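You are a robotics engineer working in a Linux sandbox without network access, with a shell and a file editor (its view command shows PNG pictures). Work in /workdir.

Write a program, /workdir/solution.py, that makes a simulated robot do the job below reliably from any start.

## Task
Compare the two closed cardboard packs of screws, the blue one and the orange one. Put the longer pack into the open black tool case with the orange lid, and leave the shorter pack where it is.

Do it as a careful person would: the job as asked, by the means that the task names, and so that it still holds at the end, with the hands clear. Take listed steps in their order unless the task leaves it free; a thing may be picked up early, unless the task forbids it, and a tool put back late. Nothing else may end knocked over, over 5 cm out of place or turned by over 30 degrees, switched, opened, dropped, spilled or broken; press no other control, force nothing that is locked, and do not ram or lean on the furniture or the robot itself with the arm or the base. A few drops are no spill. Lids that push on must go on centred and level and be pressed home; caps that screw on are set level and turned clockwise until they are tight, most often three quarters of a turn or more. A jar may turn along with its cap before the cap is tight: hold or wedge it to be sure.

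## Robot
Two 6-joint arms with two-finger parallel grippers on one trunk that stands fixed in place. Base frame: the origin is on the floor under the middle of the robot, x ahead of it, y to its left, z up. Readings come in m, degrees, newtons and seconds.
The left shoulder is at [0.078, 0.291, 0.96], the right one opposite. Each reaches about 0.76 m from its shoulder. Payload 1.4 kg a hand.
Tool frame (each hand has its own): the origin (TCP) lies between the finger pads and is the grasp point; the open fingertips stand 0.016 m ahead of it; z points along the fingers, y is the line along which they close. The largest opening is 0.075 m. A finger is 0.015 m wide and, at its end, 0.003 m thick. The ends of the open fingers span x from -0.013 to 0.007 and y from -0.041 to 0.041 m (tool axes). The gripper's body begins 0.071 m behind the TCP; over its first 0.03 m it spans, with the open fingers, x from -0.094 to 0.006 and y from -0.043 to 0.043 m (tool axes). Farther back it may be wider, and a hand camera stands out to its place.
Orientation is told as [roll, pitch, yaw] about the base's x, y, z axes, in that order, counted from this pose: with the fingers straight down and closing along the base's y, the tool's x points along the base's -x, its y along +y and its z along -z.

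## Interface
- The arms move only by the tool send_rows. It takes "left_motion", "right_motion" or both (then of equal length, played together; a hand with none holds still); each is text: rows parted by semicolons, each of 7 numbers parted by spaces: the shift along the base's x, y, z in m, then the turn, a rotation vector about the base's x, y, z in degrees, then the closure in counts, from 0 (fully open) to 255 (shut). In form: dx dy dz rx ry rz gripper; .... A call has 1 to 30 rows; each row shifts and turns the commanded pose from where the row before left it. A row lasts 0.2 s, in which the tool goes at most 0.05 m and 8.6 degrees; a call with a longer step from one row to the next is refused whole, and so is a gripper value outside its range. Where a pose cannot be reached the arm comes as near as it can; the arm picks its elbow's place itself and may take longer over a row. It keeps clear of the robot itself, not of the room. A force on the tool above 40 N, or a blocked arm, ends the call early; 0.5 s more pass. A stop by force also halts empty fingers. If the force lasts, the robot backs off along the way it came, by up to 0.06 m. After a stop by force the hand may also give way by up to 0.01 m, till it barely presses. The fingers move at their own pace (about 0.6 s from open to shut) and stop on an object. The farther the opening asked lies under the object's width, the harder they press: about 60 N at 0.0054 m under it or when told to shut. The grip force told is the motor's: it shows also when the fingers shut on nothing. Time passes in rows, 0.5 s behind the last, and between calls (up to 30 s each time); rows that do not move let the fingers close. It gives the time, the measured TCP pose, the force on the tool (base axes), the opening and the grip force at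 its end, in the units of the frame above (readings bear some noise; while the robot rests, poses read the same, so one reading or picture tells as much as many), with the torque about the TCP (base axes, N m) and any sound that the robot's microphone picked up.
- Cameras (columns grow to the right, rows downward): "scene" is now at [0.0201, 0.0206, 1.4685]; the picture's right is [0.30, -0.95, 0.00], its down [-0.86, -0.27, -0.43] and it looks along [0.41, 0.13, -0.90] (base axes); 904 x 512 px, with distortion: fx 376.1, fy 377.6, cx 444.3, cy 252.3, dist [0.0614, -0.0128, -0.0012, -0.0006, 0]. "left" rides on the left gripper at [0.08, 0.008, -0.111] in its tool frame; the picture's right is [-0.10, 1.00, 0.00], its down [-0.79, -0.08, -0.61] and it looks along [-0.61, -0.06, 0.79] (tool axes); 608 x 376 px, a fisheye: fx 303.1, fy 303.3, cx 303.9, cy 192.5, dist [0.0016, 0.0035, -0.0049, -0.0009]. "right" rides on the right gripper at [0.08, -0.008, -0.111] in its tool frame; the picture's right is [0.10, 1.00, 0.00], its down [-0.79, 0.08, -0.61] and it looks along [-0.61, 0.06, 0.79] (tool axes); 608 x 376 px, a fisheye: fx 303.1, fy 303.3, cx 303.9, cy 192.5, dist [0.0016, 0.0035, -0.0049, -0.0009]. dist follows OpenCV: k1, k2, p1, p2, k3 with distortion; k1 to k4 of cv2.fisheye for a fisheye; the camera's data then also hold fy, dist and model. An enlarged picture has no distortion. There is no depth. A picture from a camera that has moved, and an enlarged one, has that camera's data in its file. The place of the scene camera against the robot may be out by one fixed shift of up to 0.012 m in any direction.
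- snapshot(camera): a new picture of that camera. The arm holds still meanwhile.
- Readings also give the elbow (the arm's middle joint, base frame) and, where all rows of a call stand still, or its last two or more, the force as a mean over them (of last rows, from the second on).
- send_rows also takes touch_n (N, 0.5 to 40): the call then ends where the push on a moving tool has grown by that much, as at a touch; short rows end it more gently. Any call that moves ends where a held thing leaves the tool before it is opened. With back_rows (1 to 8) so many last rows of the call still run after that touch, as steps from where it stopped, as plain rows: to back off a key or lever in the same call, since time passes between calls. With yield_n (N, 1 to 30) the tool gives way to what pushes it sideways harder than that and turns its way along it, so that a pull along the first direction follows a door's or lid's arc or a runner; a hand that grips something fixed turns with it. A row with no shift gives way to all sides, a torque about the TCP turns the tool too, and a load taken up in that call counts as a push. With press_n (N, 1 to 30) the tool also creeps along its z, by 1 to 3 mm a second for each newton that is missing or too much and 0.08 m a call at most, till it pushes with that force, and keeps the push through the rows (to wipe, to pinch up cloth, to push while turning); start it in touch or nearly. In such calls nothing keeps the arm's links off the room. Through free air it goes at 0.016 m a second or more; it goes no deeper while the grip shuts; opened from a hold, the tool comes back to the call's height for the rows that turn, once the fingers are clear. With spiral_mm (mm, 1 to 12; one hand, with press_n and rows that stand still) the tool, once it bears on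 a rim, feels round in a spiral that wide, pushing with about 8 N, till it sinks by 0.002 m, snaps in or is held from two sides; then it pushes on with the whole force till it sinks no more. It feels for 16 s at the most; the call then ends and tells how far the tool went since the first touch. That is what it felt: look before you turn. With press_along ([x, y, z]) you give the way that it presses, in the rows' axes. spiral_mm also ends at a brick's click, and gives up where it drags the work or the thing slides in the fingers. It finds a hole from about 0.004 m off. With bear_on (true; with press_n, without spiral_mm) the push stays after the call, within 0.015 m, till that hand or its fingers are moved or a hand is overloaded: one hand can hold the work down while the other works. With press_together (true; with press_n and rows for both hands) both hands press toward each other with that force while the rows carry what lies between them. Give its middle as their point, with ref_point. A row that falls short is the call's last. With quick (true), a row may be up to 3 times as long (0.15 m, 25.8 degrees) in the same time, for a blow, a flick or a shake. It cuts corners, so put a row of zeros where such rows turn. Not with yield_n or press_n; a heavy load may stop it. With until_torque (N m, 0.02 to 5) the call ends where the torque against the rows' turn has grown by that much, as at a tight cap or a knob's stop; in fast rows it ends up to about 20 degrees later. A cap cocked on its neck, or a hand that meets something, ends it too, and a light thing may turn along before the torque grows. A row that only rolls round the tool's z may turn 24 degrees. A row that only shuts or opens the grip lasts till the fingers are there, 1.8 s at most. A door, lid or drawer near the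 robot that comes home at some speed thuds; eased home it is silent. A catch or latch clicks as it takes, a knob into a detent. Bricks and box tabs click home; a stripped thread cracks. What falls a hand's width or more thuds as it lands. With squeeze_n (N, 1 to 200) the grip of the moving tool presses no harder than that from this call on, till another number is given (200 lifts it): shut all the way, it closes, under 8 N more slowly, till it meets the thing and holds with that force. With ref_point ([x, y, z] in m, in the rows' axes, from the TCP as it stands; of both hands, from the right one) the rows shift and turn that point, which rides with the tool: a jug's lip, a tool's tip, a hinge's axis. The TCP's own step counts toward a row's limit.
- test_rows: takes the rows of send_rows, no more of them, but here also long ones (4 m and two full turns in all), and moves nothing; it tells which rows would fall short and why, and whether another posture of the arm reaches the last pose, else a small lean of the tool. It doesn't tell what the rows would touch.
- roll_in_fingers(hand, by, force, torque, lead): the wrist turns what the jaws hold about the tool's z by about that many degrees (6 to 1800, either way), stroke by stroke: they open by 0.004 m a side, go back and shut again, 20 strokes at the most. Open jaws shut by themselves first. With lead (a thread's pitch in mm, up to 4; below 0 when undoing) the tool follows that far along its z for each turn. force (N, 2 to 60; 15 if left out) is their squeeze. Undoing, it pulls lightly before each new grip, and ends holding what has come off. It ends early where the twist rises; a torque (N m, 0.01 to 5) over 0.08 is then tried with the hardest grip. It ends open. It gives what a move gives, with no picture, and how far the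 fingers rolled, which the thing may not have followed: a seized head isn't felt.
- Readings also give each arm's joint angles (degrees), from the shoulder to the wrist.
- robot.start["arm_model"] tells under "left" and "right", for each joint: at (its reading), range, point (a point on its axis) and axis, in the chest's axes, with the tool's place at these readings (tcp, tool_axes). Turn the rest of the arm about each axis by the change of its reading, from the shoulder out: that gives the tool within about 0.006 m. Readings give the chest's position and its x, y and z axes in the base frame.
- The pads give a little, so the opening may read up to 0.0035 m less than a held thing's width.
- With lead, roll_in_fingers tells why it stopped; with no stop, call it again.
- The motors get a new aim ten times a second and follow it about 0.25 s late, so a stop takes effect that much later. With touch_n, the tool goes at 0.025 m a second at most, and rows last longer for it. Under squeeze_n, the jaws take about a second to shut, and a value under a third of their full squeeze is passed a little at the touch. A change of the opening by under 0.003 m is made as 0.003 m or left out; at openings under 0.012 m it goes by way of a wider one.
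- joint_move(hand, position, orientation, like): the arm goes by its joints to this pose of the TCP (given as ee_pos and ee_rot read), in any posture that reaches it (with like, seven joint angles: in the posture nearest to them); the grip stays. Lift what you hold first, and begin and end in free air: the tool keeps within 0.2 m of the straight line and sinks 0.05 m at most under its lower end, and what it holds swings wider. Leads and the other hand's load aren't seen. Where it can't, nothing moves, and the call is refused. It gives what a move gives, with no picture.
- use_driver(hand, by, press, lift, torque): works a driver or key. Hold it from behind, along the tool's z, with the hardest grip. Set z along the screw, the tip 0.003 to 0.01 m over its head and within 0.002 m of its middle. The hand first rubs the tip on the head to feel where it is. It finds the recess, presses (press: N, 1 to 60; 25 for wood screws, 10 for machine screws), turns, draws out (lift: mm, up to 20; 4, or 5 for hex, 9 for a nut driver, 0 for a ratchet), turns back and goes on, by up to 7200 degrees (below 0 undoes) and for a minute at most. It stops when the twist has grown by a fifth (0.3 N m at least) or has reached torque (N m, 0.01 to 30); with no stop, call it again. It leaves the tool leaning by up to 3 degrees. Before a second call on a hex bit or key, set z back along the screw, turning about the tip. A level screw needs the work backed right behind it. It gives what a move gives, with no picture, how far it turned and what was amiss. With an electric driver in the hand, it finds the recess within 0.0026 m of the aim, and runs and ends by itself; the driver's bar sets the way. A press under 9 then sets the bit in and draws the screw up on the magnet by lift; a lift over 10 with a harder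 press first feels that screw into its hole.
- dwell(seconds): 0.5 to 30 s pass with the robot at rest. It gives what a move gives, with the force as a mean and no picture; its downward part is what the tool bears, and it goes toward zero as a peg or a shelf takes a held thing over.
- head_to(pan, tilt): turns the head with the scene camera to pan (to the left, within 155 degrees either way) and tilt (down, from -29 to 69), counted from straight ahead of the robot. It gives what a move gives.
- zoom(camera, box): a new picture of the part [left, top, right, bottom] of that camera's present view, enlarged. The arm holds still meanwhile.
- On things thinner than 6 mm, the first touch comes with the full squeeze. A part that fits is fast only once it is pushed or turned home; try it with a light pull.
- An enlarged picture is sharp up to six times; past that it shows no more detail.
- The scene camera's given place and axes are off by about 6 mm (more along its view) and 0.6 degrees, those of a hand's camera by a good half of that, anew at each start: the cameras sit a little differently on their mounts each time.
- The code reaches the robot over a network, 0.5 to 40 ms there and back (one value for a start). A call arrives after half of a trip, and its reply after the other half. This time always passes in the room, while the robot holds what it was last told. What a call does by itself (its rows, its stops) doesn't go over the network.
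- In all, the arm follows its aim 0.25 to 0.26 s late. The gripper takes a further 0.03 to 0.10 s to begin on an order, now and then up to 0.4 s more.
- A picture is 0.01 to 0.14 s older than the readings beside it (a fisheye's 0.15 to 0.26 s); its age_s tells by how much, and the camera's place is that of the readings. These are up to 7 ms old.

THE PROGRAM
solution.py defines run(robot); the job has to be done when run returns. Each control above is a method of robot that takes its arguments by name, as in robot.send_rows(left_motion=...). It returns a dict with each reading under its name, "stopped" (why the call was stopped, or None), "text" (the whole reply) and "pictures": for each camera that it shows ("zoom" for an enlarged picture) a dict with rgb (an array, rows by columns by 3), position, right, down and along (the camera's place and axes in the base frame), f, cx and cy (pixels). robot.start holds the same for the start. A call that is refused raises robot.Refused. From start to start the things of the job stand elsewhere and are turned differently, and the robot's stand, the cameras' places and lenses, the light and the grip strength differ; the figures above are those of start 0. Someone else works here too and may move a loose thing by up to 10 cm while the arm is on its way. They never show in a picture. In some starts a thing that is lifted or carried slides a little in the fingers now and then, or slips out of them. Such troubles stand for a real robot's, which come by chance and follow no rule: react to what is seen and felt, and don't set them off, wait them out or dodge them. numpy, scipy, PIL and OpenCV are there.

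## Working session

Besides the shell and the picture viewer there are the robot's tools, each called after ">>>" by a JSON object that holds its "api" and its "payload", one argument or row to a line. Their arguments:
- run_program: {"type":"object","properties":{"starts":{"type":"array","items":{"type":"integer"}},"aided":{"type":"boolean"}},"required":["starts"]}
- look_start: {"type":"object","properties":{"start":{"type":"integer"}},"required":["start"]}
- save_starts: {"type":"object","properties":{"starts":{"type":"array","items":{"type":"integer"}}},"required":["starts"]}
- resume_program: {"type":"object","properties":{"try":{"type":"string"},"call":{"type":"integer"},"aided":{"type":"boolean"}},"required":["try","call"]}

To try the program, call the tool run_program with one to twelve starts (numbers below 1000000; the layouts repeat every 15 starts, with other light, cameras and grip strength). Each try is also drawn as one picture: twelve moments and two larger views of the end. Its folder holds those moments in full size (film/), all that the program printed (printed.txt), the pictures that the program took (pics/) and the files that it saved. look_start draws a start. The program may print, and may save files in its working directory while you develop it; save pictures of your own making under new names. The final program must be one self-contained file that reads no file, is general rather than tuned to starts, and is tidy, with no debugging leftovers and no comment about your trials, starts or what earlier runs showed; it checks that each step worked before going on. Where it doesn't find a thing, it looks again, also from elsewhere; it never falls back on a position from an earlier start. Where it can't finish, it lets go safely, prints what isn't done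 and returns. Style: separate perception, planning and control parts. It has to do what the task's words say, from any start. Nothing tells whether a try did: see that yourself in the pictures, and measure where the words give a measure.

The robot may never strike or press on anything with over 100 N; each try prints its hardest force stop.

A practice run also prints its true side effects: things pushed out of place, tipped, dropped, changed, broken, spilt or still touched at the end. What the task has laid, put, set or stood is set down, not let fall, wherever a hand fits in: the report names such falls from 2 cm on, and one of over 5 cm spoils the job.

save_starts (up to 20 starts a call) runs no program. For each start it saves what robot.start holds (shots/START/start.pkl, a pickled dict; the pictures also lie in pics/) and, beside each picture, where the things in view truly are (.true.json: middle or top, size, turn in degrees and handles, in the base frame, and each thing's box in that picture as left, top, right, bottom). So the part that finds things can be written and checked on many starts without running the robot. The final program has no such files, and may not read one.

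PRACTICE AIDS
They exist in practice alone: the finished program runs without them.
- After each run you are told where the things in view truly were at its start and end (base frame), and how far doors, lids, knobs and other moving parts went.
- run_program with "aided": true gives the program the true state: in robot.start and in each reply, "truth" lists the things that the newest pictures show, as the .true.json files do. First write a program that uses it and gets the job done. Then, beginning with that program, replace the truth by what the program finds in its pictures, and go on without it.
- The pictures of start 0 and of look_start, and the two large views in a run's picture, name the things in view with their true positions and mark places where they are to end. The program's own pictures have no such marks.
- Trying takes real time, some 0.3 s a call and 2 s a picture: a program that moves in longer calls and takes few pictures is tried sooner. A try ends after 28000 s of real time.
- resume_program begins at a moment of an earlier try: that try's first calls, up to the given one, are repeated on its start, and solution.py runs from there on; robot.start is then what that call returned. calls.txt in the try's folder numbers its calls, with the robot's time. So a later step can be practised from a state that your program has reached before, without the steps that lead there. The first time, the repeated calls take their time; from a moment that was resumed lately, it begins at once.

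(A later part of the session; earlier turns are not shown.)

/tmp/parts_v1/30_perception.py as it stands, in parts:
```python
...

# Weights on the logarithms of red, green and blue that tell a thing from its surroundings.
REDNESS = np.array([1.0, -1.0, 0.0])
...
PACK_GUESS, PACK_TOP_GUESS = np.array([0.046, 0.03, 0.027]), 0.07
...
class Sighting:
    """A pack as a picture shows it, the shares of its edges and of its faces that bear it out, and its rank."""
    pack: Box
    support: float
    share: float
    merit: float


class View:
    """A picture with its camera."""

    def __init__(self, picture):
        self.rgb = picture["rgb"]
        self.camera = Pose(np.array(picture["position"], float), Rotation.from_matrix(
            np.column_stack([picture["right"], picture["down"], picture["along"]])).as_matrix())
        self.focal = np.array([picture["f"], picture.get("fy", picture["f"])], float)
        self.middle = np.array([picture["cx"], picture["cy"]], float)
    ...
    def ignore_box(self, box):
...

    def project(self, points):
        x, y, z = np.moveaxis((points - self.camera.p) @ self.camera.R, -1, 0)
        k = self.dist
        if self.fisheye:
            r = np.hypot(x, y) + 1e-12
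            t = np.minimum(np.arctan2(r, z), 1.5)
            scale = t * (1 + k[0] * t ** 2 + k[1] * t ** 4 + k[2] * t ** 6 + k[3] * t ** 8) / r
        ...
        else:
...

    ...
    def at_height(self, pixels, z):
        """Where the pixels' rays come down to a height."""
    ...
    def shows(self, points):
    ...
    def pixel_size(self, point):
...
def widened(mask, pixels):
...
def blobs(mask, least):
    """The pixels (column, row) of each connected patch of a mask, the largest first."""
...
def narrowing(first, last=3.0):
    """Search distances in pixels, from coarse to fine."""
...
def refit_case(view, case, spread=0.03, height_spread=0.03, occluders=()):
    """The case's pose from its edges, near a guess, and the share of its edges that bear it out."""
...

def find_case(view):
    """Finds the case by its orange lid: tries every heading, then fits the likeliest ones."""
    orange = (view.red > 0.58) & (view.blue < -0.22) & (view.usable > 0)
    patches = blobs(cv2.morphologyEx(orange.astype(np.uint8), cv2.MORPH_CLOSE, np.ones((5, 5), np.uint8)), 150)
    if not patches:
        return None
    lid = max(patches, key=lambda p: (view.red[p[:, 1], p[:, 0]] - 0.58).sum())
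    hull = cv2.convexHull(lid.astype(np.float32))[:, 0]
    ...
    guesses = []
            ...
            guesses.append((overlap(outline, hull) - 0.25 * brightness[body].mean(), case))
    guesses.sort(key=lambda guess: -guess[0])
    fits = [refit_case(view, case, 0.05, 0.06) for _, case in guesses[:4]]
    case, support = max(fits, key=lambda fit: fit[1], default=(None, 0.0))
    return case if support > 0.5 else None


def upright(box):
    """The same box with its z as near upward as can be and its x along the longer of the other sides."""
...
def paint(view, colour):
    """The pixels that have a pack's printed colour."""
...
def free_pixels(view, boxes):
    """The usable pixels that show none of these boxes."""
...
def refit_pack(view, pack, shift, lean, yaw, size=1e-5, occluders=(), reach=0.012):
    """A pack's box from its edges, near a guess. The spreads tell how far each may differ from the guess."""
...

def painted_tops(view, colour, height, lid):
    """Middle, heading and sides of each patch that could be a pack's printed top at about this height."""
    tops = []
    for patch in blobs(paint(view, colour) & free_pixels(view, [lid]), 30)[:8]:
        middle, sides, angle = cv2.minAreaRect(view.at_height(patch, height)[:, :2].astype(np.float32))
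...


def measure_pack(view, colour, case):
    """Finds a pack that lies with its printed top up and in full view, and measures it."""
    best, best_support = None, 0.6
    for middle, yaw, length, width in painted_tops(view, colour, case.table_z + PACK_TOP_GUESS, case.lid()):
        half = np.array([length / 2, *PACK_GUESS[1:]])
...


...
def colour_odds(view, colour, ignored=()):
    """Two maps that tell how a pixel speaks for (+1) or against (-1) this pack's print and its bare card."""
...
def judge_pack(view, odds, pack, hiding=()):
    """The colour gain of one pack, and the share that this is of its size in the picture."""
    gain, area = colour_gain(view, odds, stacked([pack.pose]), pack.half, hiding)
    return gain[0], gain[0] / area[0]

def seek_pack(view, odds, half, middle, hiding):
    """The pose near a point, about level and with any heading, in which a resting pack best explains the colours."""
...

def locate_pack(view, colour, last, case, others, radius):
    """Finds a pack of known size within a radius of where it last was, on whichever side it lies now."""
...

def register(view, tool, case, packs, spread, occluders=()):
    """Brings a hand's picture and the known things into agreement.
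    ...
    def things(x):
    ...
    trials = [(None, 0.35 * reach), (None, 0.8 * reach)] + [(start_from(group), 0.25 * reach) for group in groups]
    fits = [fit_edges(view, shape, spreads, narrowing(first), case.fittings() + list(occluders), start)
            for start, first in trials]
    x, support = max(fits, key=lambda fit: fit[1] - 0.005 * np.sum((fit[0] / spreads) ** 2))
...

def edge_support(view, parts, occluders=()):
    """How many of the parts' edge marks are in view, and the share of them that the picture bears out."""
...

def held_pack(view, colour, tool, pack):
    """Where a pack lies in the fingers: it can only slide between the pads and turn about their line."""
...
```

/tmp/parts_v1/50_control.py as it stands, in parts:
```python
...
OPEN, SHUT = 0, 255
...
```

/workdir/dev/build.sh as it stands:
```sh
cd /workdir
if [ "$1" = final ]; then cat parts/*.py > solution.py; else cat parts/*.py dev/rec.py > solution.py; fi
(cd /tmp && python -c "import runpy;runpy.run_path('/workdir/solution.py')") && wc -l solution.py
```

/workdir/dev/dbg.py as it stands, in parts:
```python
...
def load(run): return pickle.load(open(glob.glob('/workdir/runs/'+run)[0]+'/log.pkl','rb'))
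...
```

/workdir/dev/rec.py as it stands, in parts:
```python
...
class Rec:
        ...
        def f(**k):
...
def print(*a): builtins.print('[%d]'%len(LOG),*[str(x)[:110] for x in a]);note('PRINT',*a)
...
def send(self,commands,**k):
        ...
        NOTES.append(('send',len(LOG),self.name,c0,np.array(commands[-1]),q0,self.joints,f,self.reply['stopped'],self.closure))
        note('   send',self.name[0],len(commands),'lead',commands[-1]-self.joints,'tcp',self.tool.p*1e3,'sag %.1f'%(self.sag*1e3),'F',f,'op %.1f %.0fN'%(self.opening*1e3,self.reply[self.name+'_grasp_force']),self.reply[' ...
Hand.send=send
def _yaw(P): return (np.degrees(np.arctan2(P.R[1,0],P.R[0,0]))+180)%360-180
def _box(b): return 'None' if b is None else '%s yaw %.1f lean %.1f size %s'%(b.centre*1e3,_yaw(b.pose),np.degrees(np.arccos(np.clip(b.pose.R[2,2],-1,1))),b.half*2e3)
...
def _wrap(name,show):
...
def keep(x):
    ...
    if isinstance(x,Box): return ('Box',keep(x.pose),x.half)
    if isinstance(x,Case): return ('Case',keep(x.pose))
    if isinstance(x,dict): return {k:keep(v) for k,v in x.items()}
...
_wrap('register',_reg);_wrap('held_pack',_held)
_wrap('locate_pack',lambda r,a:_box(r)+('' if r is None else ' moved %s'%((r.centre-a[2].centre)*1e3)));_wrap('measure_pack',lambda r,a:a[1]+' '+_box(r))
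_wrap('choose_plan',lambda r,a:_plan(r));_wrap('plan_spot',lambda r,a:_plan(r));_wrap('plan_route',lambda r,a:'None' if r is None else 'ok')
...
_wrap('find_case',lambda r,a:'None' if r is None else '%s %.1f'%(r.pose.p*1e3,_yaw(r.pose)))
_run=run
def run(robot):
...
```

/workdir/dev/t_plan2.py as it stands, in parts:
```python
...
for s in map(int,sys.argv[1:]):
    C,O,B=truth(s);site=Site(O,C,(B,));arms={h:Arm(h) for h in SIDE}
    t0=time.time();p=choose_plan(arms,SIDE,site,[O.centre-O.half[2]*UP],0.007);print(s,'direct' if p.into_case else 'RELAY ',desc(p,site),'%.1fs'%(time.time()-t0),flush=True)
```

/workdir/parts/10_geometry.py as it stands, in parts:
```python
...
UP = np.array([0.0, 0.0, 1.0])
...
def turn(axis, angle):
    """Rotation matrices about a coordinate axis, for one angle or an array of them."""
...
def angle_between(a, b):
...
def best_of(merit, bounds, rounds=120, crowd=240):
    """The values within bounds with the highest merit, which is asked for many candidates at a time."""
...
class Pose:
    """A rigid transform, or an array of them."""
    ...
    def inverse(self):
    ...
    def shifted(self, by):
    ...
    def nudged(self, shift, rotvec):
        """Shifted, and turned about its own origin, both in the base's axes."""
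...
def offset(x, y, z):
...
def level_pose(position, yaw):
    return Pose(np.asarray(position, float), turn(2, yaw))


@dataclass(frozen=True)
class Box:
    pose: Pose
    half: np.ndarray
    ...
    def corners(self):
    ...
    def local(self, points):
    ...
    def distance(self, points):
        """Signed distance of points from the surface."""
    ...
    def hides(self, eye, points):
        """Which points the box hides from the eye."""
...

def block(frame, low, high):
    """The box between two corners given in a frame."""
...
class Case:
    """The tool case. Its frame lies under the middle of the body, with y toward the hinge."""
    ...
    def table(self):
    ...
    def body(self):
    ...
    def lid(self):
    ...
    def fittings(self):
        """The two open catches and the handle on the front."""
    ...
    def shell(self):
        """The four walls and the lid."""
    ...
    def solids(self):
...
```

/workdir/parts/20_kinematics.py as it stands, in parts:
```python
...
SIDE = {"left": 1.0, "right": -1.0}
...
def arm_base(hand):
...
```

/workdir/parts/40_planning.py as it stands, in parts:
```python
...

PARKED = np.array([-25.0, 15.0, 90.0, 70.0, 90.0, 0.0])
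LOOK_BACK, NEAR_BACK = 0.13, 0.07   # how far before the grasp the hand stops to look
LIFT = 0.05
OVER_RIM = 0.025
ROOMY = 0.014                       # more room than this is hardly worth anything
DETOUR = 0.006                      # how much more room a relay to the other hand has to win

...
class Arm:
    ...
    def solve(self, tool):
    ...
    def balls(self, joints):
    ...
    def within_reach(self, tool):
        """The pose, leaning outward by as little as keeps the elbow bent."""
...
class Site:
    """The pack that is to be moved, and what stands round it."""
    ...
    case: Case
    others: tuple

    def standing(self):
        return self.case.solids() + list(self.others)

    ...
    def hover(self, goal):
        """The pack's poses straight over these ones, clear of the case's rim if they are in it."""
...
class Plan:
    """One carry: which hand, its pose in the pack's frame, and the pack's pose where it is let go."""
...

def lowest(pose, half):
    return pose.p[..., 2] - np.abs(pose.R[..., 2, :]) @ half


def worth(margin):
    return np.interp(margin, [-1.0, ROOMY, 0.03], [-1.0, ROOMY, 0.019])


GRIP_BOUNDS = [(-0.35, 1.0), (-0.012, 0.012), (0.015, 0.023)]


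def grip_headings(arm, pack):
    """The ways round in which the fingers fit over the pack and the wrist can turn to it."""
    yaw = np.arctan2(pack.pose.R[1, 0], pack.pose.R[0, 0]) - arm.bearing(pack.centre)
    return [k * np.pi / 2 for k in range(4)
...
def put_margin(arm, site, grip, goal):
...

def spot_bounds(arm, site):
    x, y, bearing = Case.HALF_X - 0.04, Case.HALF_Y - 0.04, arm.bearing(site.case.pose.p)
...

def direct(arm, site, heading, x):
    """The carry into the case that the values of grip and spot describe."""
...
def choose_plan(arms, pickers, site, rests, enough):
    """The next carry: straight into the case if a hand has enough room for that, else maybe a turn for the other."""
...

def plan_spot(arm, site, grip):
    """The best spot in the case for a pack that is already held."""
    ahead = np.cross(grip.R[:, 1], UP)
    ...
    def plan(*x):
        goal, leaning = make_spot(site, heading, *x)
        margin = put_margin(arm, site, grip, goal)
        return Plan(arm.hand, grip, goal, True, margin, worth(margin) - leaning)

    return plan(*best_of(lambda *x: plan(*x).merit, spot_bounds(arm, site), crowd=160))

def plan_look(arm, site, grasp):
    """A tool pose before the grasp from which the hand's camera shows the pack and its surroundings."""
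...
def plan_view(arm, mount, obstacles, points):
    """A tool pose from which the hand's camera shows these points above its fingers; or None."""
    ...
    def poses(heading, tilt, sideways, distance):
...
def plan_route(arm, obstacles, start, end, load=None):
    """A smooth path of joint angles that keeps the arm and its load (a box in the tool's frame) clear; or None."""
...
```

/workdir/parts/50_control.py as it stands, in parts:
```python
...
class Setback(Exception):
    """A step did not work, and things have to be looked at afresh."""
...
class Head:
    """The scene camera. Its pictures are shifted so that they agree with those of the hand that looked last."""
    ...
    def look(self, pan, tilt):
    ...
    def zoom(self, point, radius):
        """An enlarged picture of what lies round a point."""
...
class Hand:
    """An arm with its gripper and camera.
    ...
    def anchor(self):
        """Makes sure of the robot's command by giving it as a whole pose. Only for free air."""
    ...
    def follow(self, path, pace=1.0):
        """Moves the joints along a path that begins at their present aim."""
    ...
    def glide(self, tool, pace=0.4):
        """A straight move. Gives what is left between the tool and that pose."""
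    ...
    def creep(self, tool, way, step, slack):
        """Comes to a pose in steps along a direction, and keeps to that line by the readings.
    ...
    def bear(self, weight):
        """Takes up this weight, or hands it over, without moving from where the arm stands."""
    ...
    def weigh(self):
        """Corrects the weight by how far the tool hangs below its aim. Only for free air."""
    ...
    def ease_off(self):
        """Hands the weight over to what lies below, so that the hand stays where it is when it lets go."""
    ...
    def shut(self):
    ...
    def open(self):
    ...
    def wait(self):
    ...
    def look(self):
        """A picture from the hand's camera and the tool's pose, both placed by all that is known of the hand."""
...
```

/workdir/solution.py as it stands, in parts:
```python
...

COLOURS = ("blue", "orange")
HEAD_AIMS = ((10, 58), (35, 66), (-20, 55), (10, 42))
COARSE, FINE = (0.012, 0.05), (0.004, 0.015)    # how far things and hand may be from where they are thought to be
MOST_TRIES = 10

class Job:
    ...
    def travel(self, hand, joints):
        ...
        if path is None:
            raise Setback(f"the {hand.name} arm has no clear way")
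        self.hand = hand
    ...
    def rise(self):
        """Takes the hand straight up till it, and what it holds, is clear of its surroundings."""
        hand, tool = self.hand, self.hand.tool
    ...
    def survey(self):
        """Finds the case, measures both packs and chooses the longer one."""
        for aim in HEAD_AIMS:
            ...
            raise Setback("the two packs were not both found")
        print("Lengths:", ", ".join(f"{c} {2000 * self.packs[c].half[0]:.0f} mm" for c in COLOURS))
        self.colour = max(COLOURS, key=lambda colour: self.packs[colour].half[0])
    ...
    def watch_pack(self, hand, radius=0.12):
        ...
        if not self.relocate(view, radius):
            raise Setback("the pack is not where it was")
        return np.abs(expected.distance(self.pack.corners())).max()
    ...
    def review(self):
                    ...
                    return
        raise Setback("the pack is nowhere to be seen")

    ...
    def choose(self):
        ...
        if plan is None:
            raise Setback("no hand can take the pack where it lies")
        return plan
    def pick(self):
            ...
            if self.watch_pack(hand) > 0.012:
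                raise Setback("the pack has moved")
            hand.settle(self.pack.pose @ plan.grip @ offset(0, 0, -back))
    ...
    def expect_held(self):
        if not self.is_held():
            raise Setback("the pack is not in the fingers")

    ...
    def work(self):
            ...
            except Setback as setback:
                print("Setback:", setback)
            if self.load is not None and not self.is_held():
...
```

```bash
cd /workdir; python - <<'E'
def sub(f,a,b):
    s=open(f).read(); assert s.count(a)==1,(f,a,s.count(a)); open(f,'w').write(s.replace(a,b))
V='parts/30_perception.py';P='parts/40_planning.py'
sub(V,'''    share: float
    merit: float

''','''    share: float
    merit: float

    @property
    def likely(self):
        return self.support > 0.5 and self.share > 0.25

    @property
    def sure(self):
        return self.support > 0.7 and self.share > 0.6

''')
sub(V,'return gain[0], gain[0] / area[0]','return gain[0], gain[0] / (area[0] + 1e-9)')
sub(V,'''    def project(self, points):''','''    def ignore_balls(self, centres, radii):
        for centre, radius in zip(centres, radii):
            pixel = tuple(int(value) for value in np.clip(self.project(centre), -3000, 3000))
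            cv2.circle(self.usable, pixel, int((radius + 0.015) / self.pixel_size(centre)), 0, -1)

    def project(self, points):''')
s=open(V).read()
a=s.index('def locate_pack(');b=s.index('def register(')
s=s[:a]+'''def locate_pack(view, colour, last, case, other, radius):
    """Sights a pack of known size within a radius of where it last was, on whichever side it lies now; or None."""
    hiding = case.shell() + [other]
    odds = colour_odds(view, colour, [case.lid(), other])

    def judged(guess, shift, lean):
        reach = min(0.006, 8 * view.pixel_size(guess.centre))
        pack, support = refit_pack(view, guess, shift, lean, 0.1, occluders=hiding, reach=reach)
        gain, share = judge_pack(view, odds, pack, hiding)
        return Sighting(upright(pack), support, share, gain * (0.5 + support))

    sightings = [judged(last, 0.004, 0.02)]
    if radius > 0 and not sightings[0].sure:
        lying = np.sort(last.half)[::-1]
        for patch in blobs(widened(odds.max(-1) > 0.5, 1), 0.0005 / view.pixel_size(last.centre) ** 2)[:10]:
            for half in (lying, np.roll(lying, -1)):
                middle = view.at_height(patch.mean(0), case.table_z + 0.01 + half[2])[0]
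                if np.linalg.norm(middle - last.centre) < radius + 0.04:
                    sightings.append(judged(seek_pack(view, odds, half, middle, hiding), (0.008, 0.008, 0.004), 0.1))
    return max((sighting for sighting in sightings if sighting.likely), key=lambda s: s.merit, default=None)


'''+s[b:]
a=s.index('def edge_support(');b=s.index('def held_pack(')
es=s[a:b];s=s[:a]+s[b:]
s+='''

class Scene:
    """What is known of the case and the packs."""

    def __init__(self):
        self.case, self.packs = None, {}
        self.colour = None          # that of the longer pack
        self.home = None            # the spot that it first lay on
        self.fresh = False          # whether its place was seen, not guessed

    @property
    def pack(self):
        return self.packs[self.colour]

    @property
    def other_colour(self):
        return COLOURS[1 - COLOURS.index(self.colour)]

    @property
    def other(self):
        return self.packs[self.other_colour]

    def resting(self, carrying):
        return {colour: pack for colour, pack in self.packs.items() if not (carrying and colour == self.colour)}

    def obstacles(self, carrying):
        if self.case is None:
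            return []
        return self.case.solids() + [self.case.table()] + list(self.resting(carrying).values())

    def in_case(self):
        """Whether the longer pack lies between the case's walls and below its rim."""
        hollow = self.case.hollow()
        between = np.abs(hollow.local(self.pack.centre))[:2] < hollow.half[:2]
        return between.all() and self.pack.corners()[:, 2].max() < self.case.table_z + Case.HEIGHT + 0.005

    def measure(self, view, colour):
        pack = measure_pack(view, colour, self.case)
        if pack is not None:
            self.packs.setdefault(colour, pack)

    def compare(self):
        self.colour = max(COLOURS, key=lambda colour: self.packs[colour].half[0])
        self.home, self.fresh = foot(self.pack), True

    def align(self, view, tool, spread, carrying):
        """Moves the things to where a hand's picture shows them. Gives their shift and the hand's turn, or None."""
        fit = register(view, tool, self.case, self.resting(carrying), spread)
        if fit is None:
            return None
        shift, twist, self.case, packs = fit
        self.packs.update(packs)
        if self.home is not None:
            self.home = self.home + shift
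        return shift, twist

    def relocate(self, view, radius):
        """Finds the packs again, the longer one within a radius. Tells whether that one was found."""
        top = self.other.corners()[1::2]
        hidden = any(box.hides(view.eye, top).any() for box in self.case.shell() + [self.pack])
        if view.shows(top).all() and not hidden:
            other = locate_pack(view, self.other_colour, self.other, self.case, self.pack, MOST_MOVED)
            if other is not None and other.sure:
                self.packs[self.other_colour] = other.pack
        found = locate_pack(view, self.colour, self.pack, self.case, self.other, radius)
        if found is not None:
            self.packs[self.colour] = found.pack
        self.fresh = found is not None
        return self.fresh

    def note_release(self, pack, height):
        """The pack has left the fingers at this pose, and is expected to lie level on a height."""
        pack = upright(pack)
        place = [*pack.centre[:2], height + pack.half[2]]
        self.packs[self.colour] = Box(level_pose(place, heading_of(pack.pose)), pack.half)
        self.fresh = False
'''
s=s.replace('''def register(view, tool, case, packs, spread, occluders=()):''','''def register(view, tool, case, packs, spread):''').replace('''narrowing(first), case.fittings() + list(occluders), start)
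            for start, first in trials]''','''narrowing(first), case.fittings(), start) for start, first in trials]''')
s=s.replace('''# Weights on the logarithms''','''COLOURS = ("blue", "orange")
MOST_MOVED = 0.12   # how far someone may have moved a thing

# Weights on the logarithms''')
open(V,'w').write(s)
r=open('dev/rec.py').read()
open('dev/rec.py','w').write(r.replace('def _yaw(P)',es+'def _yaw(P)'))
G='parts/10_geometry.py'
sub(G,'''    return Pose(np.asarray(position, float), turn(2, yaw))
''','''    return Pose(np.asarray(position, float), turn(2, yaw))


def heading_of(pose):
    return np.arctan2(pose.R[1, 0], pose.R[0, 0])
''')
sub(G,'''def block(frame, low, high):''','''def lowest(pose, half):
    """The height of the lowest corner of a box at these poses."""
    return pose.p[..., 2] - np.abs(pose.R[..., 2, :]) @ half


def foot(box):
    return np.array([*box.centre[:2], lowest(box.pose, box.half)])


def block(frame, low, high):''')
sub(P,'''def lowest(pose, half):
    return pose.p[..., 2] - np.abs(pose.R[..., 2, :]) @ half


''','')
sub(P,'''    yaw = np.arctan2(pack.pose.R[1, 0], pack.pose.R[0, 0]) - arm.bearing(pack.centre)''','''    yaw = heading_of(pack.pose) - arm.bearing(pack.centre)''')
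sub(P,'''    others: tuple

    def standing(self):
        return self.case.solids() + list(self.others)''','''    other: Box

    def standing(self):
        return self.case.solids() + [self.other]''')
sub(P,'LOOK_BACK, NEAR_BACK = 0.13, 0.07 ','LOOK_BACK, NEAR_BACK = 0.13, 0.075 ')
s=open(P).read()
a=s.index('def spot_bounds(');b=s.index('def direct(')
s=s[:a]+'''def spot_bounds(arm, site, rest=None):
    x, y = (Case.HALF_X - 0.04, Case.HALF_Y - 0.04) if rest is None else (0.005, 0.005)
    bearing = arm.bearing(site.case.pose.p if rest is None else rest)
    return [(-x, x), (-y, y), (bearing - 1.9, bearing + 1.9), (-0.1, 0.1), (-0.36, 0.36)]


def make_spot(site, heading, x, y, yaw, roll, pitch, rest=None):
    """A pose in which the pack touches the case's floor or a resting place, and what speaks against it:
    it has to tip down if it leans."""
    ground = site.case.pose.p + Case.WALL * UP if rest is None else rest
    axes = turn(2, yaw) @ turn(1, pitch) @ turn(0, roll) @ turn(2, -heading)
    height = np.abs(axes[..., 2, :]) @ site.pack.half
    place = ground + np.stack([x, y, height], -1) @ site.case.pose.R.T
    return Pose(place, axes), 0.22 * (height - site.pack.half[2]) + 0.005 * np.abs(roll)


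def poised(grip, half):
    """How far before a grip the fingertips are still clear of the pack's top."""
    return (half[2] - grip.p[2] + 0.017) / -grip.R[2, 2] + 0.008


'''+s[b:]
s=s.replace('''def plan_spot(arm, site, grip):
    """The best spot in the case for a pack that is already held."""''','''def plan_spot(arm, site, grip, rest=None):
    """The best spot in the case, or at a resting place, for a pack that is already held."""''').replace('''        goal, leaning = make_spot(site, heading, *x)
        margin = put_margin(arm, site, grip, goal)
        return Plan(arm.hand, grip, goal, True, margin, worth(margin) - leaning)

    return plan(*best_of(lambda *x: plan(*x).merit, spot_bounds(arm, site), crowd=160))''','''        goal, leaning = make_spot(site, heading, *x, rest)
        margin = put_margin(arm, site, grip, goal)
        return Plan(arm.hand, grip, goal, rest is None, margin, worth(margin) - leaning)

    return plan(*best_of(lambda *x: plan(*x).merit, spot_bounds(arm, site, rest), crowd=160))''')
s=s.replace('''PARKED = np.array([-25.0, 15.0, 90.0, 70.0, 90.0, 0.0])
''','''PARKED = np.array([-25.0, 15.0, 90.0, 70.0, 90.0, 0.0])
LOOKOUTS = np.array([[swing, 25.0, 95.0, 75.0, 90.0, 0.0] for swing in (0.0, 35.0)])
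''')
open(P,'w').write(s)
E
sed -i 's/Site(O,C,(B,))/Site(O,C,B)/' dev/t_plan*.py
cat > parts/60_job.py <<'E'


# ======================================================================================
# The job
# ======================================================================================

HEAD_AIMS = ((10, 58), (35, 66), (-20, 55), (10, 42))
COARSE, FINE = (0.012, 0.05), (0.004, 0.015)    # how far things and hand may be from where they are thought to be
PACK_DENSITY = 1500.0                           # a first guess; the arm weighs the pack once it has lifted it
MOST_TRIES = 12


class Job:
    """Works through the steps, and checks each."""

    def __init__(self, robot):
        self.head, self.scene = Head(robot), Scene()
        self.hands = {name: Hand(robot, name) for name in SIDE}
        self.hand = None            # the hand that is out of its parking place
        self.load = None            # the held pack, in that hand's tool frame
        self.aligned = None         # the hand whose readings the things' places agree with
        self.relayed = False

    @property
    def site(self):
        return Site(self.scene.pack, self.scene.case, self.scene.other)

    @property
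    def carrying(self):
        return self.load is not None

    def held(self, tool):
        return Box(tool @ self.load.pose, self.load.half)

    # ---- moving about

    def clear_the_view(self):
        for hand in self.hands.values():
            with suppress(Setback):
                hand.glide(hand.tool.shifted(0.09 * UP), 0.8)
                hand.follow(np.linspace(hand.aim, PARKED, 12))

    def travel(self, hand, joints):
        if self.hand not in (None, hand):
            self.park()
        hand.anchor()
        path = plan_route(hand.arm, self.scene.obstacles(self.carrying), hand.aim, joints, self.load)
        if path is None:
            raise Setback(f"the {hand.name} arm has no clear way")
        self.hand, hand.trim = hand, np.zeros(3)
        hand.follow(path, 0.6 if self.carrying else 1.0)

    def travel_to(self, hand, tool):
        self.travel(hand, hand.arm.solve(hand.arm.within_reach(tool))[0])

    def rise(self):
        """Takes the hand straight up till it, and what it holds, is clear of its surroundings."""
        case, tool = self.scene.case, self.hand.tool
        if case is None:
            return
        bottom = foot(self.held(tool))[2] if self.carrying else tool.p[2] - 0.02
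        clear = Case.HEIGHT + OVER_RIM if case.body().distance(tool.p) < 0.03 else 0.1
        if bottom < case.table_z + clear - 0.008:
            self.hand.glide(tool.shifted((case.table_z + clear - bottom) * UP), 0.3)

    def park(self):
        if self.hand is not None:
            self.rise()
            self.travel(self.hand, PARKED)
            self.hand = None

    # ---- looking

    def align(self, view, tool):
        """Corrects the things' places, the hand's bias and the picture's camera by that picture."""
        hand = self.hand
        fit = self.scene.align(view, tool, FINE if self.aligned is hand else COARSE, self.carrying)
        if fit is None:
            return
        shift, twist = fit
        true_tool = tool.nudged(np.zeros(3), twist)
        hand.arm = replace(hand.arm, bias=hand.arm.bias @ tool.inverse() @ true_tool)
        view.camera = true_tool @ tool.inverse() @ view.camera
        self.aligned, self.head.shift = hand, self.head.shift + shift

    def hand_view(self):
        view, tool = self.hand.look()
        self.scene.case = self.scene.case or find_case(view)
        if self.scene.case is not None:
            self.align(view, tool)
        return view

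    def hand_views(self, near=None):
        """Pictures from the hands' cameras: of a box from near by, and then of the table from above."""
        hands = list(self.hands.values())
        if near is not None:
            hands.sort(key=lambda hand: np.linalg.norm(arm_base(hand.name) - near.centre))
            for hand in hands:
                tool = plan_view(hand.arm, hand.mount, self.scene.obstacles(False), near.corners()[1::2])
                if tool is not None:
                    self.travel_to(hand, tool)
                    yield self.hand_view()
        for hand, joints in itertools.product(hands, LOOKOUTS):
            self.travel(hand, joints)
            yield self.hand_view()

    def watch_case(self, aim=HEAD_AIMS[0]):
        """Looks for the case with the head. Tells whether it stands elsewhere than was known."""
        def past_the_arm(view):
            if self.hand is not None:
                view.ignore_balls(*self.hand.arm.balls(self.hand.joints))
            if self.carrying:
                view.ignore_box(self.held(self.hand.tool))
            return view

        known = self.scene.case
        case = find_case(past_the_arm(self.head.look(*aim)), known)
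        if case is None:
            return False
        case, _ = refit_case(past_the_arm(self.head.zoom(case.pose.p + 0.15 * UP, 0.36)), case, 0.01, 0.02)
        if known is not None and np.abs(case.body().corners() - known.body().corners())[:, :2].max() < 0.025:
            return False
        self.scene.case, self.aligned = case, None
        return True

    def survey(self):
        """Finds the case, measures both packs and chooses the longer one."""
        scene = self.scene
        for aim in HEAD_AIMS:
            self.watch_case(aim)
            for colour in COLOURS if scene.case is not None else ():
                for top, *_ in painted_tops(self.head.view, colour, scene.case):
                    if colour not in scene.packs:
                        scene.measure(self.head.zoom(top, 0.12), colour)
            if len(scene.packs) == 2:
                break
        else:
            for view in self.hand_views():
                for colour in COLOURS if scene.case is not None else ():
                    scene.measure(view, colour)
                if len(scene.packs) == 2:
                    break
            else:
                raise Setback("the case and both packs were not all found")
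        print("Lengths:", ", ".join(f"{colour} {2000 * scene.packs[colour].half[0]:.0f} mm" for colour in COLOURS))
        scene.compare()

    def review(self):
        """Finds the case and the packs again: with the head, or else with a hand."""
        self.aligned = None
        self.watch_case()
        for radius in (0.2, 0.4):
            if self.scene.relocate(self.head.zoom(self.scene.pack.centre, radius + 0.02), radius):
                return
        if not any(self.scene.relocate(view, 0.5) for view in self.hand_views(self.scene.pack)):
            raise Setback("the pack is nowhere to be seen")

    def watch_pack(self):
        """Looks at the resting pack with the hand. Gives how far its corners are from where they were expected."""
        view = self.hand_view()
        expected = self.scene.pack
        if not self.scene.relocate(view, MOST_MOVED):
            raise Setback("the pack is not where it was")
        return np.abs(expected.distance(self.scene.pack.corners())).max()

    def watch_load(self):
        """Looks at how the pack lies in the fingers and, past it, at the other things."""
        view, tool = self.hand.look()
        pack = upright(held_pack(view, self.scene.colour, tool, self.held(tool)) or self.held(tool))
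        self.scene.packs[self.scene.colour] = pack
        self.load = Box(tool.inverse() @ pack.pose, pack.half)
        view.ignore_box(pack)
        self.align(view, tool)

    # ---- picking

    def choose(self, pickers):
        here, home = foot(self.scene.pack), self.scene.home
        rests = [here] if np.linalg.norm((here - home)[:2]) < 0.02 else [home, here]
        arms = {name: hand.arm for name, hand in self.hands.items()}
        plan = choose_plan(arms, pickers, self.site, rests, 0.0 if self.relayed else ROOMY / 2)
        if plan is None:
            raise Setback("no hand can take the pack where it lies")
        return plan

    def approach(self):
        """Brings the better placed hand before the pack, and plans anew by what it sees."""
        plan = self.choose(SIDE)
        for may_swap in (True, False):
            hand = self.hands[plan.hand]
            self.travel_to(hand, plan_look(hand.arm, self.site, self.scene.pack.pose @ plan.grip))
            self.watch_pack()
            plan = self.choose(SIDE if may_swap else [hand.name])
            if plan.hand == hand.name:
                break
        if plan.margin < TOO_TIGHT:
            raise Setback("neither arm has the room to bring the pack into the case")
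        return plan

    def grasp(self, grip):
        """Brings the fingers round the pack, looking twice on the way, and shuts them."""
        hand, scene = self.hand, self.scene
        clear = poised(grip, scene.pack.half)
        self.travel_to(hand, scene.pack.pose @ grip @ offset(0, 0, -clear - 0.02))
        for back in (clear, 0.0):
            if self.watch_pack() > 0.012:
                raise Setback("the pack has moved")
            tool = scene.pack.pose @ grip @ offset(0, 0, -back)
            if not hand.creep(tool, tool.R[:, 2], 0.009, 0.009):
                raise Setback(f"the {hand.name} hand met something on its way to the pack")
        self.load = Box(hand.tool.inverse() @ scene.pack.pose, scene.pack.half)
        hand.shut()
        self.expect_held()

    def lift(self):
        self.hand.bear(9.81 * PACK_DENSITY * np.prod(2 * self.load.half))
        self.hand.glide(self.hand.tool.shifted(LIFT * UP), 0.25)
        self.expect_held()
        self.hand.weigh()
        self.watch_load()

    def is_held(self):
        return self.hand.opening > 2 * self.load.half.min() - 0.012

    def expect_held(self):
        if not self.is_held():
            raise Setback("the pack is not in the fingers")

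    # ---- placing

    def hover_over(self, goal):
        hand, tool = self.hand, self.site.hover(goal) @ self.load.pose.inverse()
        if np.linalg.norm(tool.p - hand.tool.p) > 0.015 or angle_between(tool.R, hand.tool.R) > 0.1:
            self.travel_to(hand, tool)
            hand.weigh()
        hand.glide(tool, 0.3)
        self.expect_held()

    def set_down(self, goal, highest=0.022):
        """Lowers the pack from over the goal till it is borne and lets go, unless that is too high above the goal."""
        hand, tool = self.hand, goal @ self.load.pose.inverse()
        if hand.creep(tool.shifted(0.016 * UP), -UP, 0.025, 0.014):
            hand.creep(tool.shifted(-0.025 * UP), -UP, 0.005, 0.007)
        self.expect_held()
        if hand.tool.p[2] > tool.p[2] + highest:
            return False
        hand.ease_off()
        pack, self.load = self.held(hand.tool), None
        self.scene.note_release(pack, foot(pack)[2])
        hand.open()
        return True

    def hover_over_case(self):
        plan = plan_spot(self.hand.arm, self.site, self.load.pose.inverse())
        if plan.margin < TOO_TIGHT:
            raise Setback("the pack does not fit into the case as it is held")
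        self.hover_over(plan.goal)
        return plan.goal

    def put_into_case(self):
        self.watch_case()
        for _ in range(3):
            self.hover_over_case()
            if not self.watch_case():
                self.watch_load()
                if self.set_down(self.hover_over_case()):
                    return
                self.rise()
        raise Setback("the way into the case is not clear")

    def put_at_rest(self, goal, highest=0.022):
        self.hover_over(goal)
        self.watch_load()
        self.hover_over(goal)
        if not self.set_down(goal, highest):
            raise Setback("the resting place is not clear")

    # ---- the whole

    def carry(self):
        """Takes the pack into the case, or to where the other hand can take it, and looks at how it lies."""
        plan = self.approach()
        self.grasp(plan.grip)
        self.lift()
        if plan.into_case:
            self.put_into_case()
        else:
            self.put_at_rest(plan.goal)
            self.relayed = True
        self.rise()
        self.scene.relocate(self.hand_view(), 0.06)

    def withdraw(self, highest=0.022):
        """Parks the working hand. A pack that it still holds goes back to where it first lay."""
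        if self.carrying:
            self.hand.wait()
            if self.is_held():
                self.rise()
                plan = plan_spot(self.hand.arm, self.site, self.load.pose.inverse(), self.scene.home)
                self.put_at_rest(plan.goal, highest)
            else:
                self.scene.note_release(self.held(self.hand.tool), self.scene.case.table_z)
                self.load = None
        if self.hand is not None and self.hand.closure != OPEN:
            self.hand.open()
        self.park()

    def work(self):
        """Tells whether the longer pack ended in the case."""
        self.clear_the_view()
        for _ in range(MOST_TRIES):
            try:
                self.withdraw()
                if self.scene.colour is None:
                    self.survey()
                elif not self.scene.fresh:
                    self.review()
                if self.scene.in_case():
                    self.park()
                    return True
                self.carry()
            except Setback as setback:
                print("Setback:", setback)
                self.scene.fresh = False
        with suppress(Setback):
            self.withdraw(highest=np.inf)
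        return False


def run(robot):
    job = Job(robot)
    if job.work():
        print(f"Done: the {job.scene.colour} pack is the longer one and lies in the case.")
    else:
        print("Not done: the longer pack was not seen to lie in the case.")
E
python - <<'E'
def sub(f,a,b):
    s=open(f).read(); assert s.count(a)==1,(f,a,s.count(a)); open(f,'w').write(s.replace(a,b))
V='/workdir/parts/30_perception.py';P='/workdir/parts/40_planning.py'
sub(P,'DETOUR = 0.006 ','TOO_TIGHT = -0.006                  # with less room than this, a plan is not tried\nDETOUR = 0.006 ')
sub(V,'''def painted_tops(view, colour, height, lid):
    """Middle, heading and sides of each patch that could be a pack's printed top at about this height."""
    tops = []
    for patch in blobs(paint(view, colour) & free_pixels(view, [lid]), 30)[:8]:''','''def painted_tops(view, colour, case):
    """Middle, heading and sides of each patch that could be the printed top of a pack on the case's table."""
    tops, height = [], case.table_z + PACK_TOP_GUESS
    for patch in blobs(paint(view, colour) & free_pixels(view, [case.lid()]), 30)[:8]:''')
sub(V,'painted_tops(view, colour, case.table_z + PACK_TOP_GUESS, case.lid())','painted_tops(view, colour, case)')
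sub(V,'''def find_case(view):
    """Finds the case by its orange lid: tries every heading, then fits the likeliest ones."""
    orange = (view.red > 0.58) & (view.blue < -0.22) & (view.usable > 0)
    patches = blobs(cv2.morphologyEx(orange.astype(np.uint8), cv2.MORPH_CLOSE, np.ones((5, 5), np.uint8)), 150)
    if not patches:
        return None
''','''def guess_cases(view):
    """The likeliest poses of the case by its orange lid, with every heading tried."""
    orange = (view.red > 0.58) & (view.blue < -0.22) & (view.usable > 0)
    patches = blobs(cv2.morphologyEx(orange.astype(np.uint8), cv2.MORPH_CLOSE, np.ones((5, 5), np.uint8)), 150)
    if not patches:
        return []
''')
sub(V,'''    guesses.sort(key=lambda guess: -guess[0])
    fits = [refit_case(view, case, 0.05, 0.06) for _, case in guesses[:4]]
    case, support''','''    return [case for _, case in sorted(guesses, key=lambda guess: -guess[0])[:4]]


def find_case(view, last=None):
    """Finds the case by its lid, or round the place where it last stood; or None."""
    fits = [refit_case(view, case, 0.05, 0.06) for case in guess_cases(view)]
    if last is not None:
        case, support = refit_case(view, last, 0.01, 0.005)
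        if support > 0.7:
            return case
        fits.append((case, support + 0.1))
        for x, y in itertools.product((-0.06, 0.0, 0.06), repeat=2):
            fits.append(refit_case(view, Case(last.pose.shifted([x, y, 0.0])), 0.04, 0.005))
    case, support''')
R='/workdir/dev/rec.py'
sub(R,"""'lead',commands[-1]-self.joints,'tcp',self.tool.p*1e3,'sag %.1f'%(self.sag*1e3),'F',f,""","""'lag',self.aim-self.joints,'q%.0f,%.0f'%tuple(self.joints[1:3]),'tcp',self.tool.p*1e3,'miss',(self.arm.tool(self.aim).p-self.trim-self.tool.p)*1e3,'W%.1f'%self.borne,'Fz %.0f'%f[2],""")
sub(R,"""lambda r,a:_box(r)+('' if r is None else ' moved %s'%((r.centre-a[2].centre)*1e3)))""","""lambda r,a:a[1]+(' None' if r is None else ' %s moved %s sup %.2f sh %.2f'%(_box(r.pack).split(' size')[0],(r.pack.centre-a[2].centre)*1e3,r.support,r.share)))""")
sub(R,"    if isinstance(x,Case)","    if isinstance(x,Sighting): return keep(x.pack)\n    if isinstance(x,Case)")
sub(R,"_run=run","_wrap('refit_case',lambda r,a:'%s %.1f sup %.2f'%(r[0].pose.p*1e3,_yaw(r[0].pose),r[1]))\n_run=run")
E
sh dev/build.sh
```

```text
1762 solution.py
```

>>> {"api": "run_program", "payload": {
  "starts": [4,0,8],
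  "aided": true
}}

```text
start 4: the program ran to its end; ended at 152 s after 83 calls; force stops 0; side effects: none; picture: runs/014_start4/film.png
truly, at the start (base frame, m): screw box middle [0.389, 0.29, 0.497], turned -45.0 degrees; open tool case middle [0.697, 0.106, 0.515], turned -50.0 degrees; screw box middle [0.481, 0.382, 0.493], turned -45.0 degrees; open tool case left catch middle [0.515, 0.119, 0.54], turned to 100.0 degrees (shut 0.0, open 100.0); raw-edged shelf middle [0.431, 0.332, 0.459], turned 45.0 degrees
truly, at the end (base frame, m): screw box middle [0.627, 0.203, 0.484], turned -40.0 degrees; open tool case middle [0.697, 0.106, 0.515], turned -50.0 degrees
truly, parts that move: open tool case left catch turns from 0 (shut) to 100 (open) degrees: 100 at the start, 100 to 100 on the way, 100 at the end; open tool case lid turns from 0 (shut) to 100 (open) degrees: 100 at the start, 100 to 100 on the way, 100 at the end; open tool case right catch turns from 0 (shut) to 100 (open) degrees: 100 at the start, 100 to 100 on the way, 100 at the end
[11] Lengths: blue 84 mm, orange 101 mm
[33] Setback: the left arm stopped in row 7 (left hand): the held thing left the tool; the commanded pose is now the measure
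[83] Done: the orange pack is the longer one and lies in the case.

start 0: the program ran to its end; ended at 348 s after 166 calls; force stops 0; side effects: none; picture: runs/014_start0/film.png
truly, at the start (base frame, m): screw box middle [0.449, 0.152, 0.497], turned -45.0 degrees; open tool case middle [0.727, -0.104, 0.515], turned 155.0 degrees; open tool case lid middle [0.657, -0.27, 0.686], turned to 100.0 degrees (shut 0.0, open 100.0); screw box middle [0.541, 0.244, 0.493], turned -45.0 degrees; raw-edged shelf middle [0.491, 0.195, 0.459], turned 45.0 degrees; open tool case right catch middle [0.665, 0.068, 0.54], turned to 100.0 degrees (shut 0.0, open 100.0)
truly, at the end (base frame, m): screw box middle [0.59, -0.084, 0.484], turned -21.0 degrees; open tool case middle [0.727, -0.104, 0.515], turned 155.0 degrees; open tool case lid middle [0.657, -0.27, 0.686], turned to 100.0 degrees (shut 0.0, open 100.0)
truly, parts that move: open tool case lid turns from 0 (shut) to 100 (open) degrees: 100 at the start, 100 to 100 on the way, 100 at the end; open tool case right catch turns from 0 (shut) to 100 (open) degrees: 100 at the start, 100 to 100 on the way, 100 at the end; open tool case left catch turns from 0 (shut) to 100 (open) degrees: 100 at the start, 100 to 100 on the way, 100 at the end
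[9] Lengths: blue 86 mm, orange 103 mm
[59] Setback: the right arm stopped in row 7 (right hand): the arm was blocked; the commanded pose is now the measured one
[95] Setback: the right arm stopped in row 7 (right hand): the arm was blocked; the commanded pose is now the measured one
[166] Done: the orange pack is the longer one and lies in the case.

start 8: the program ran to its end; ended at 278 s after 112 calls; force stops 0; side effects: none; picture: runs/014_start8/film.png
truly, at the start (base frame, m): screw box middle [0.491, 0.046, 0.497], turned -45.0 degrees; open tool case middle [0.728, -0.116, 0.515], turned 52.0 degrees; open tool case lid middle [0.582, -0.01, 0.686], turned to 100.0 degrees (shut 0.0, open 100.0); screw box middle [0.583, 0.138, 0.493], turned -45.0 degrees; raw-edged shelf middle [0.534, 0.089, 0.459], turned 45.0 degrees
truly, at the end (base frame, m): screw box middle [0.589, -0.198, 0.484], turned 46.0 degrees; open tool case middle [0.713, -0.124, 0.515], turned 50.0 degrees
truly, parts that move: open tool case lid turns from 0 (shut) to 100 (open) degrees: 100 at the start, 100 to 100 on the way, 100 at the end; open tool case left catch turns from 0 (shut) to 100 (open) degrees: 100 at the start, 100 to 100 on the way, 100 at the end; open tool case right catch turns from 0 (shut) to 100 (open) degrees: 100 at the start, 100 to 100 on the way, 100 at the end
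[9] Lengths: blue 86 mm, orange 104 mm
[24] Setback: the pack is not in the fingers
[112] Done: the orange pack is the longer one and lies in the case.
```

```bash
cd /workdir; wc -l parts/*.py solution.py; ls runs | tail -20; cat dev/build.sh
```

```text
   184 parts/10_geometry.py
    65 parts/20_kinematics.py
   598 parts/30_perception.py
   305 parts/40_planning.py
   198 parts/50_control.py
   335 parts/60_job.py
  1762 solution.py
  3447 total
008_start14
008_start8
008_start9
009_start14
009_start3
010_start14
010_start3
011_start0
011_start1
011_start2
011_start4
011_start5
011_start6
011_start7
011_start8
012_start1
013_start4
014_start0
014_start4
014_start8
cd /workdir
if [ "$1" = final ]; then cat parts/*.py > solution.py; else cat parts/*.py dev/rec.py > solution.py; fi
(cd /tmp && python -c "import runpy;runpy.run_path('/workdir/solution.py')") && wc -l solution.py
```

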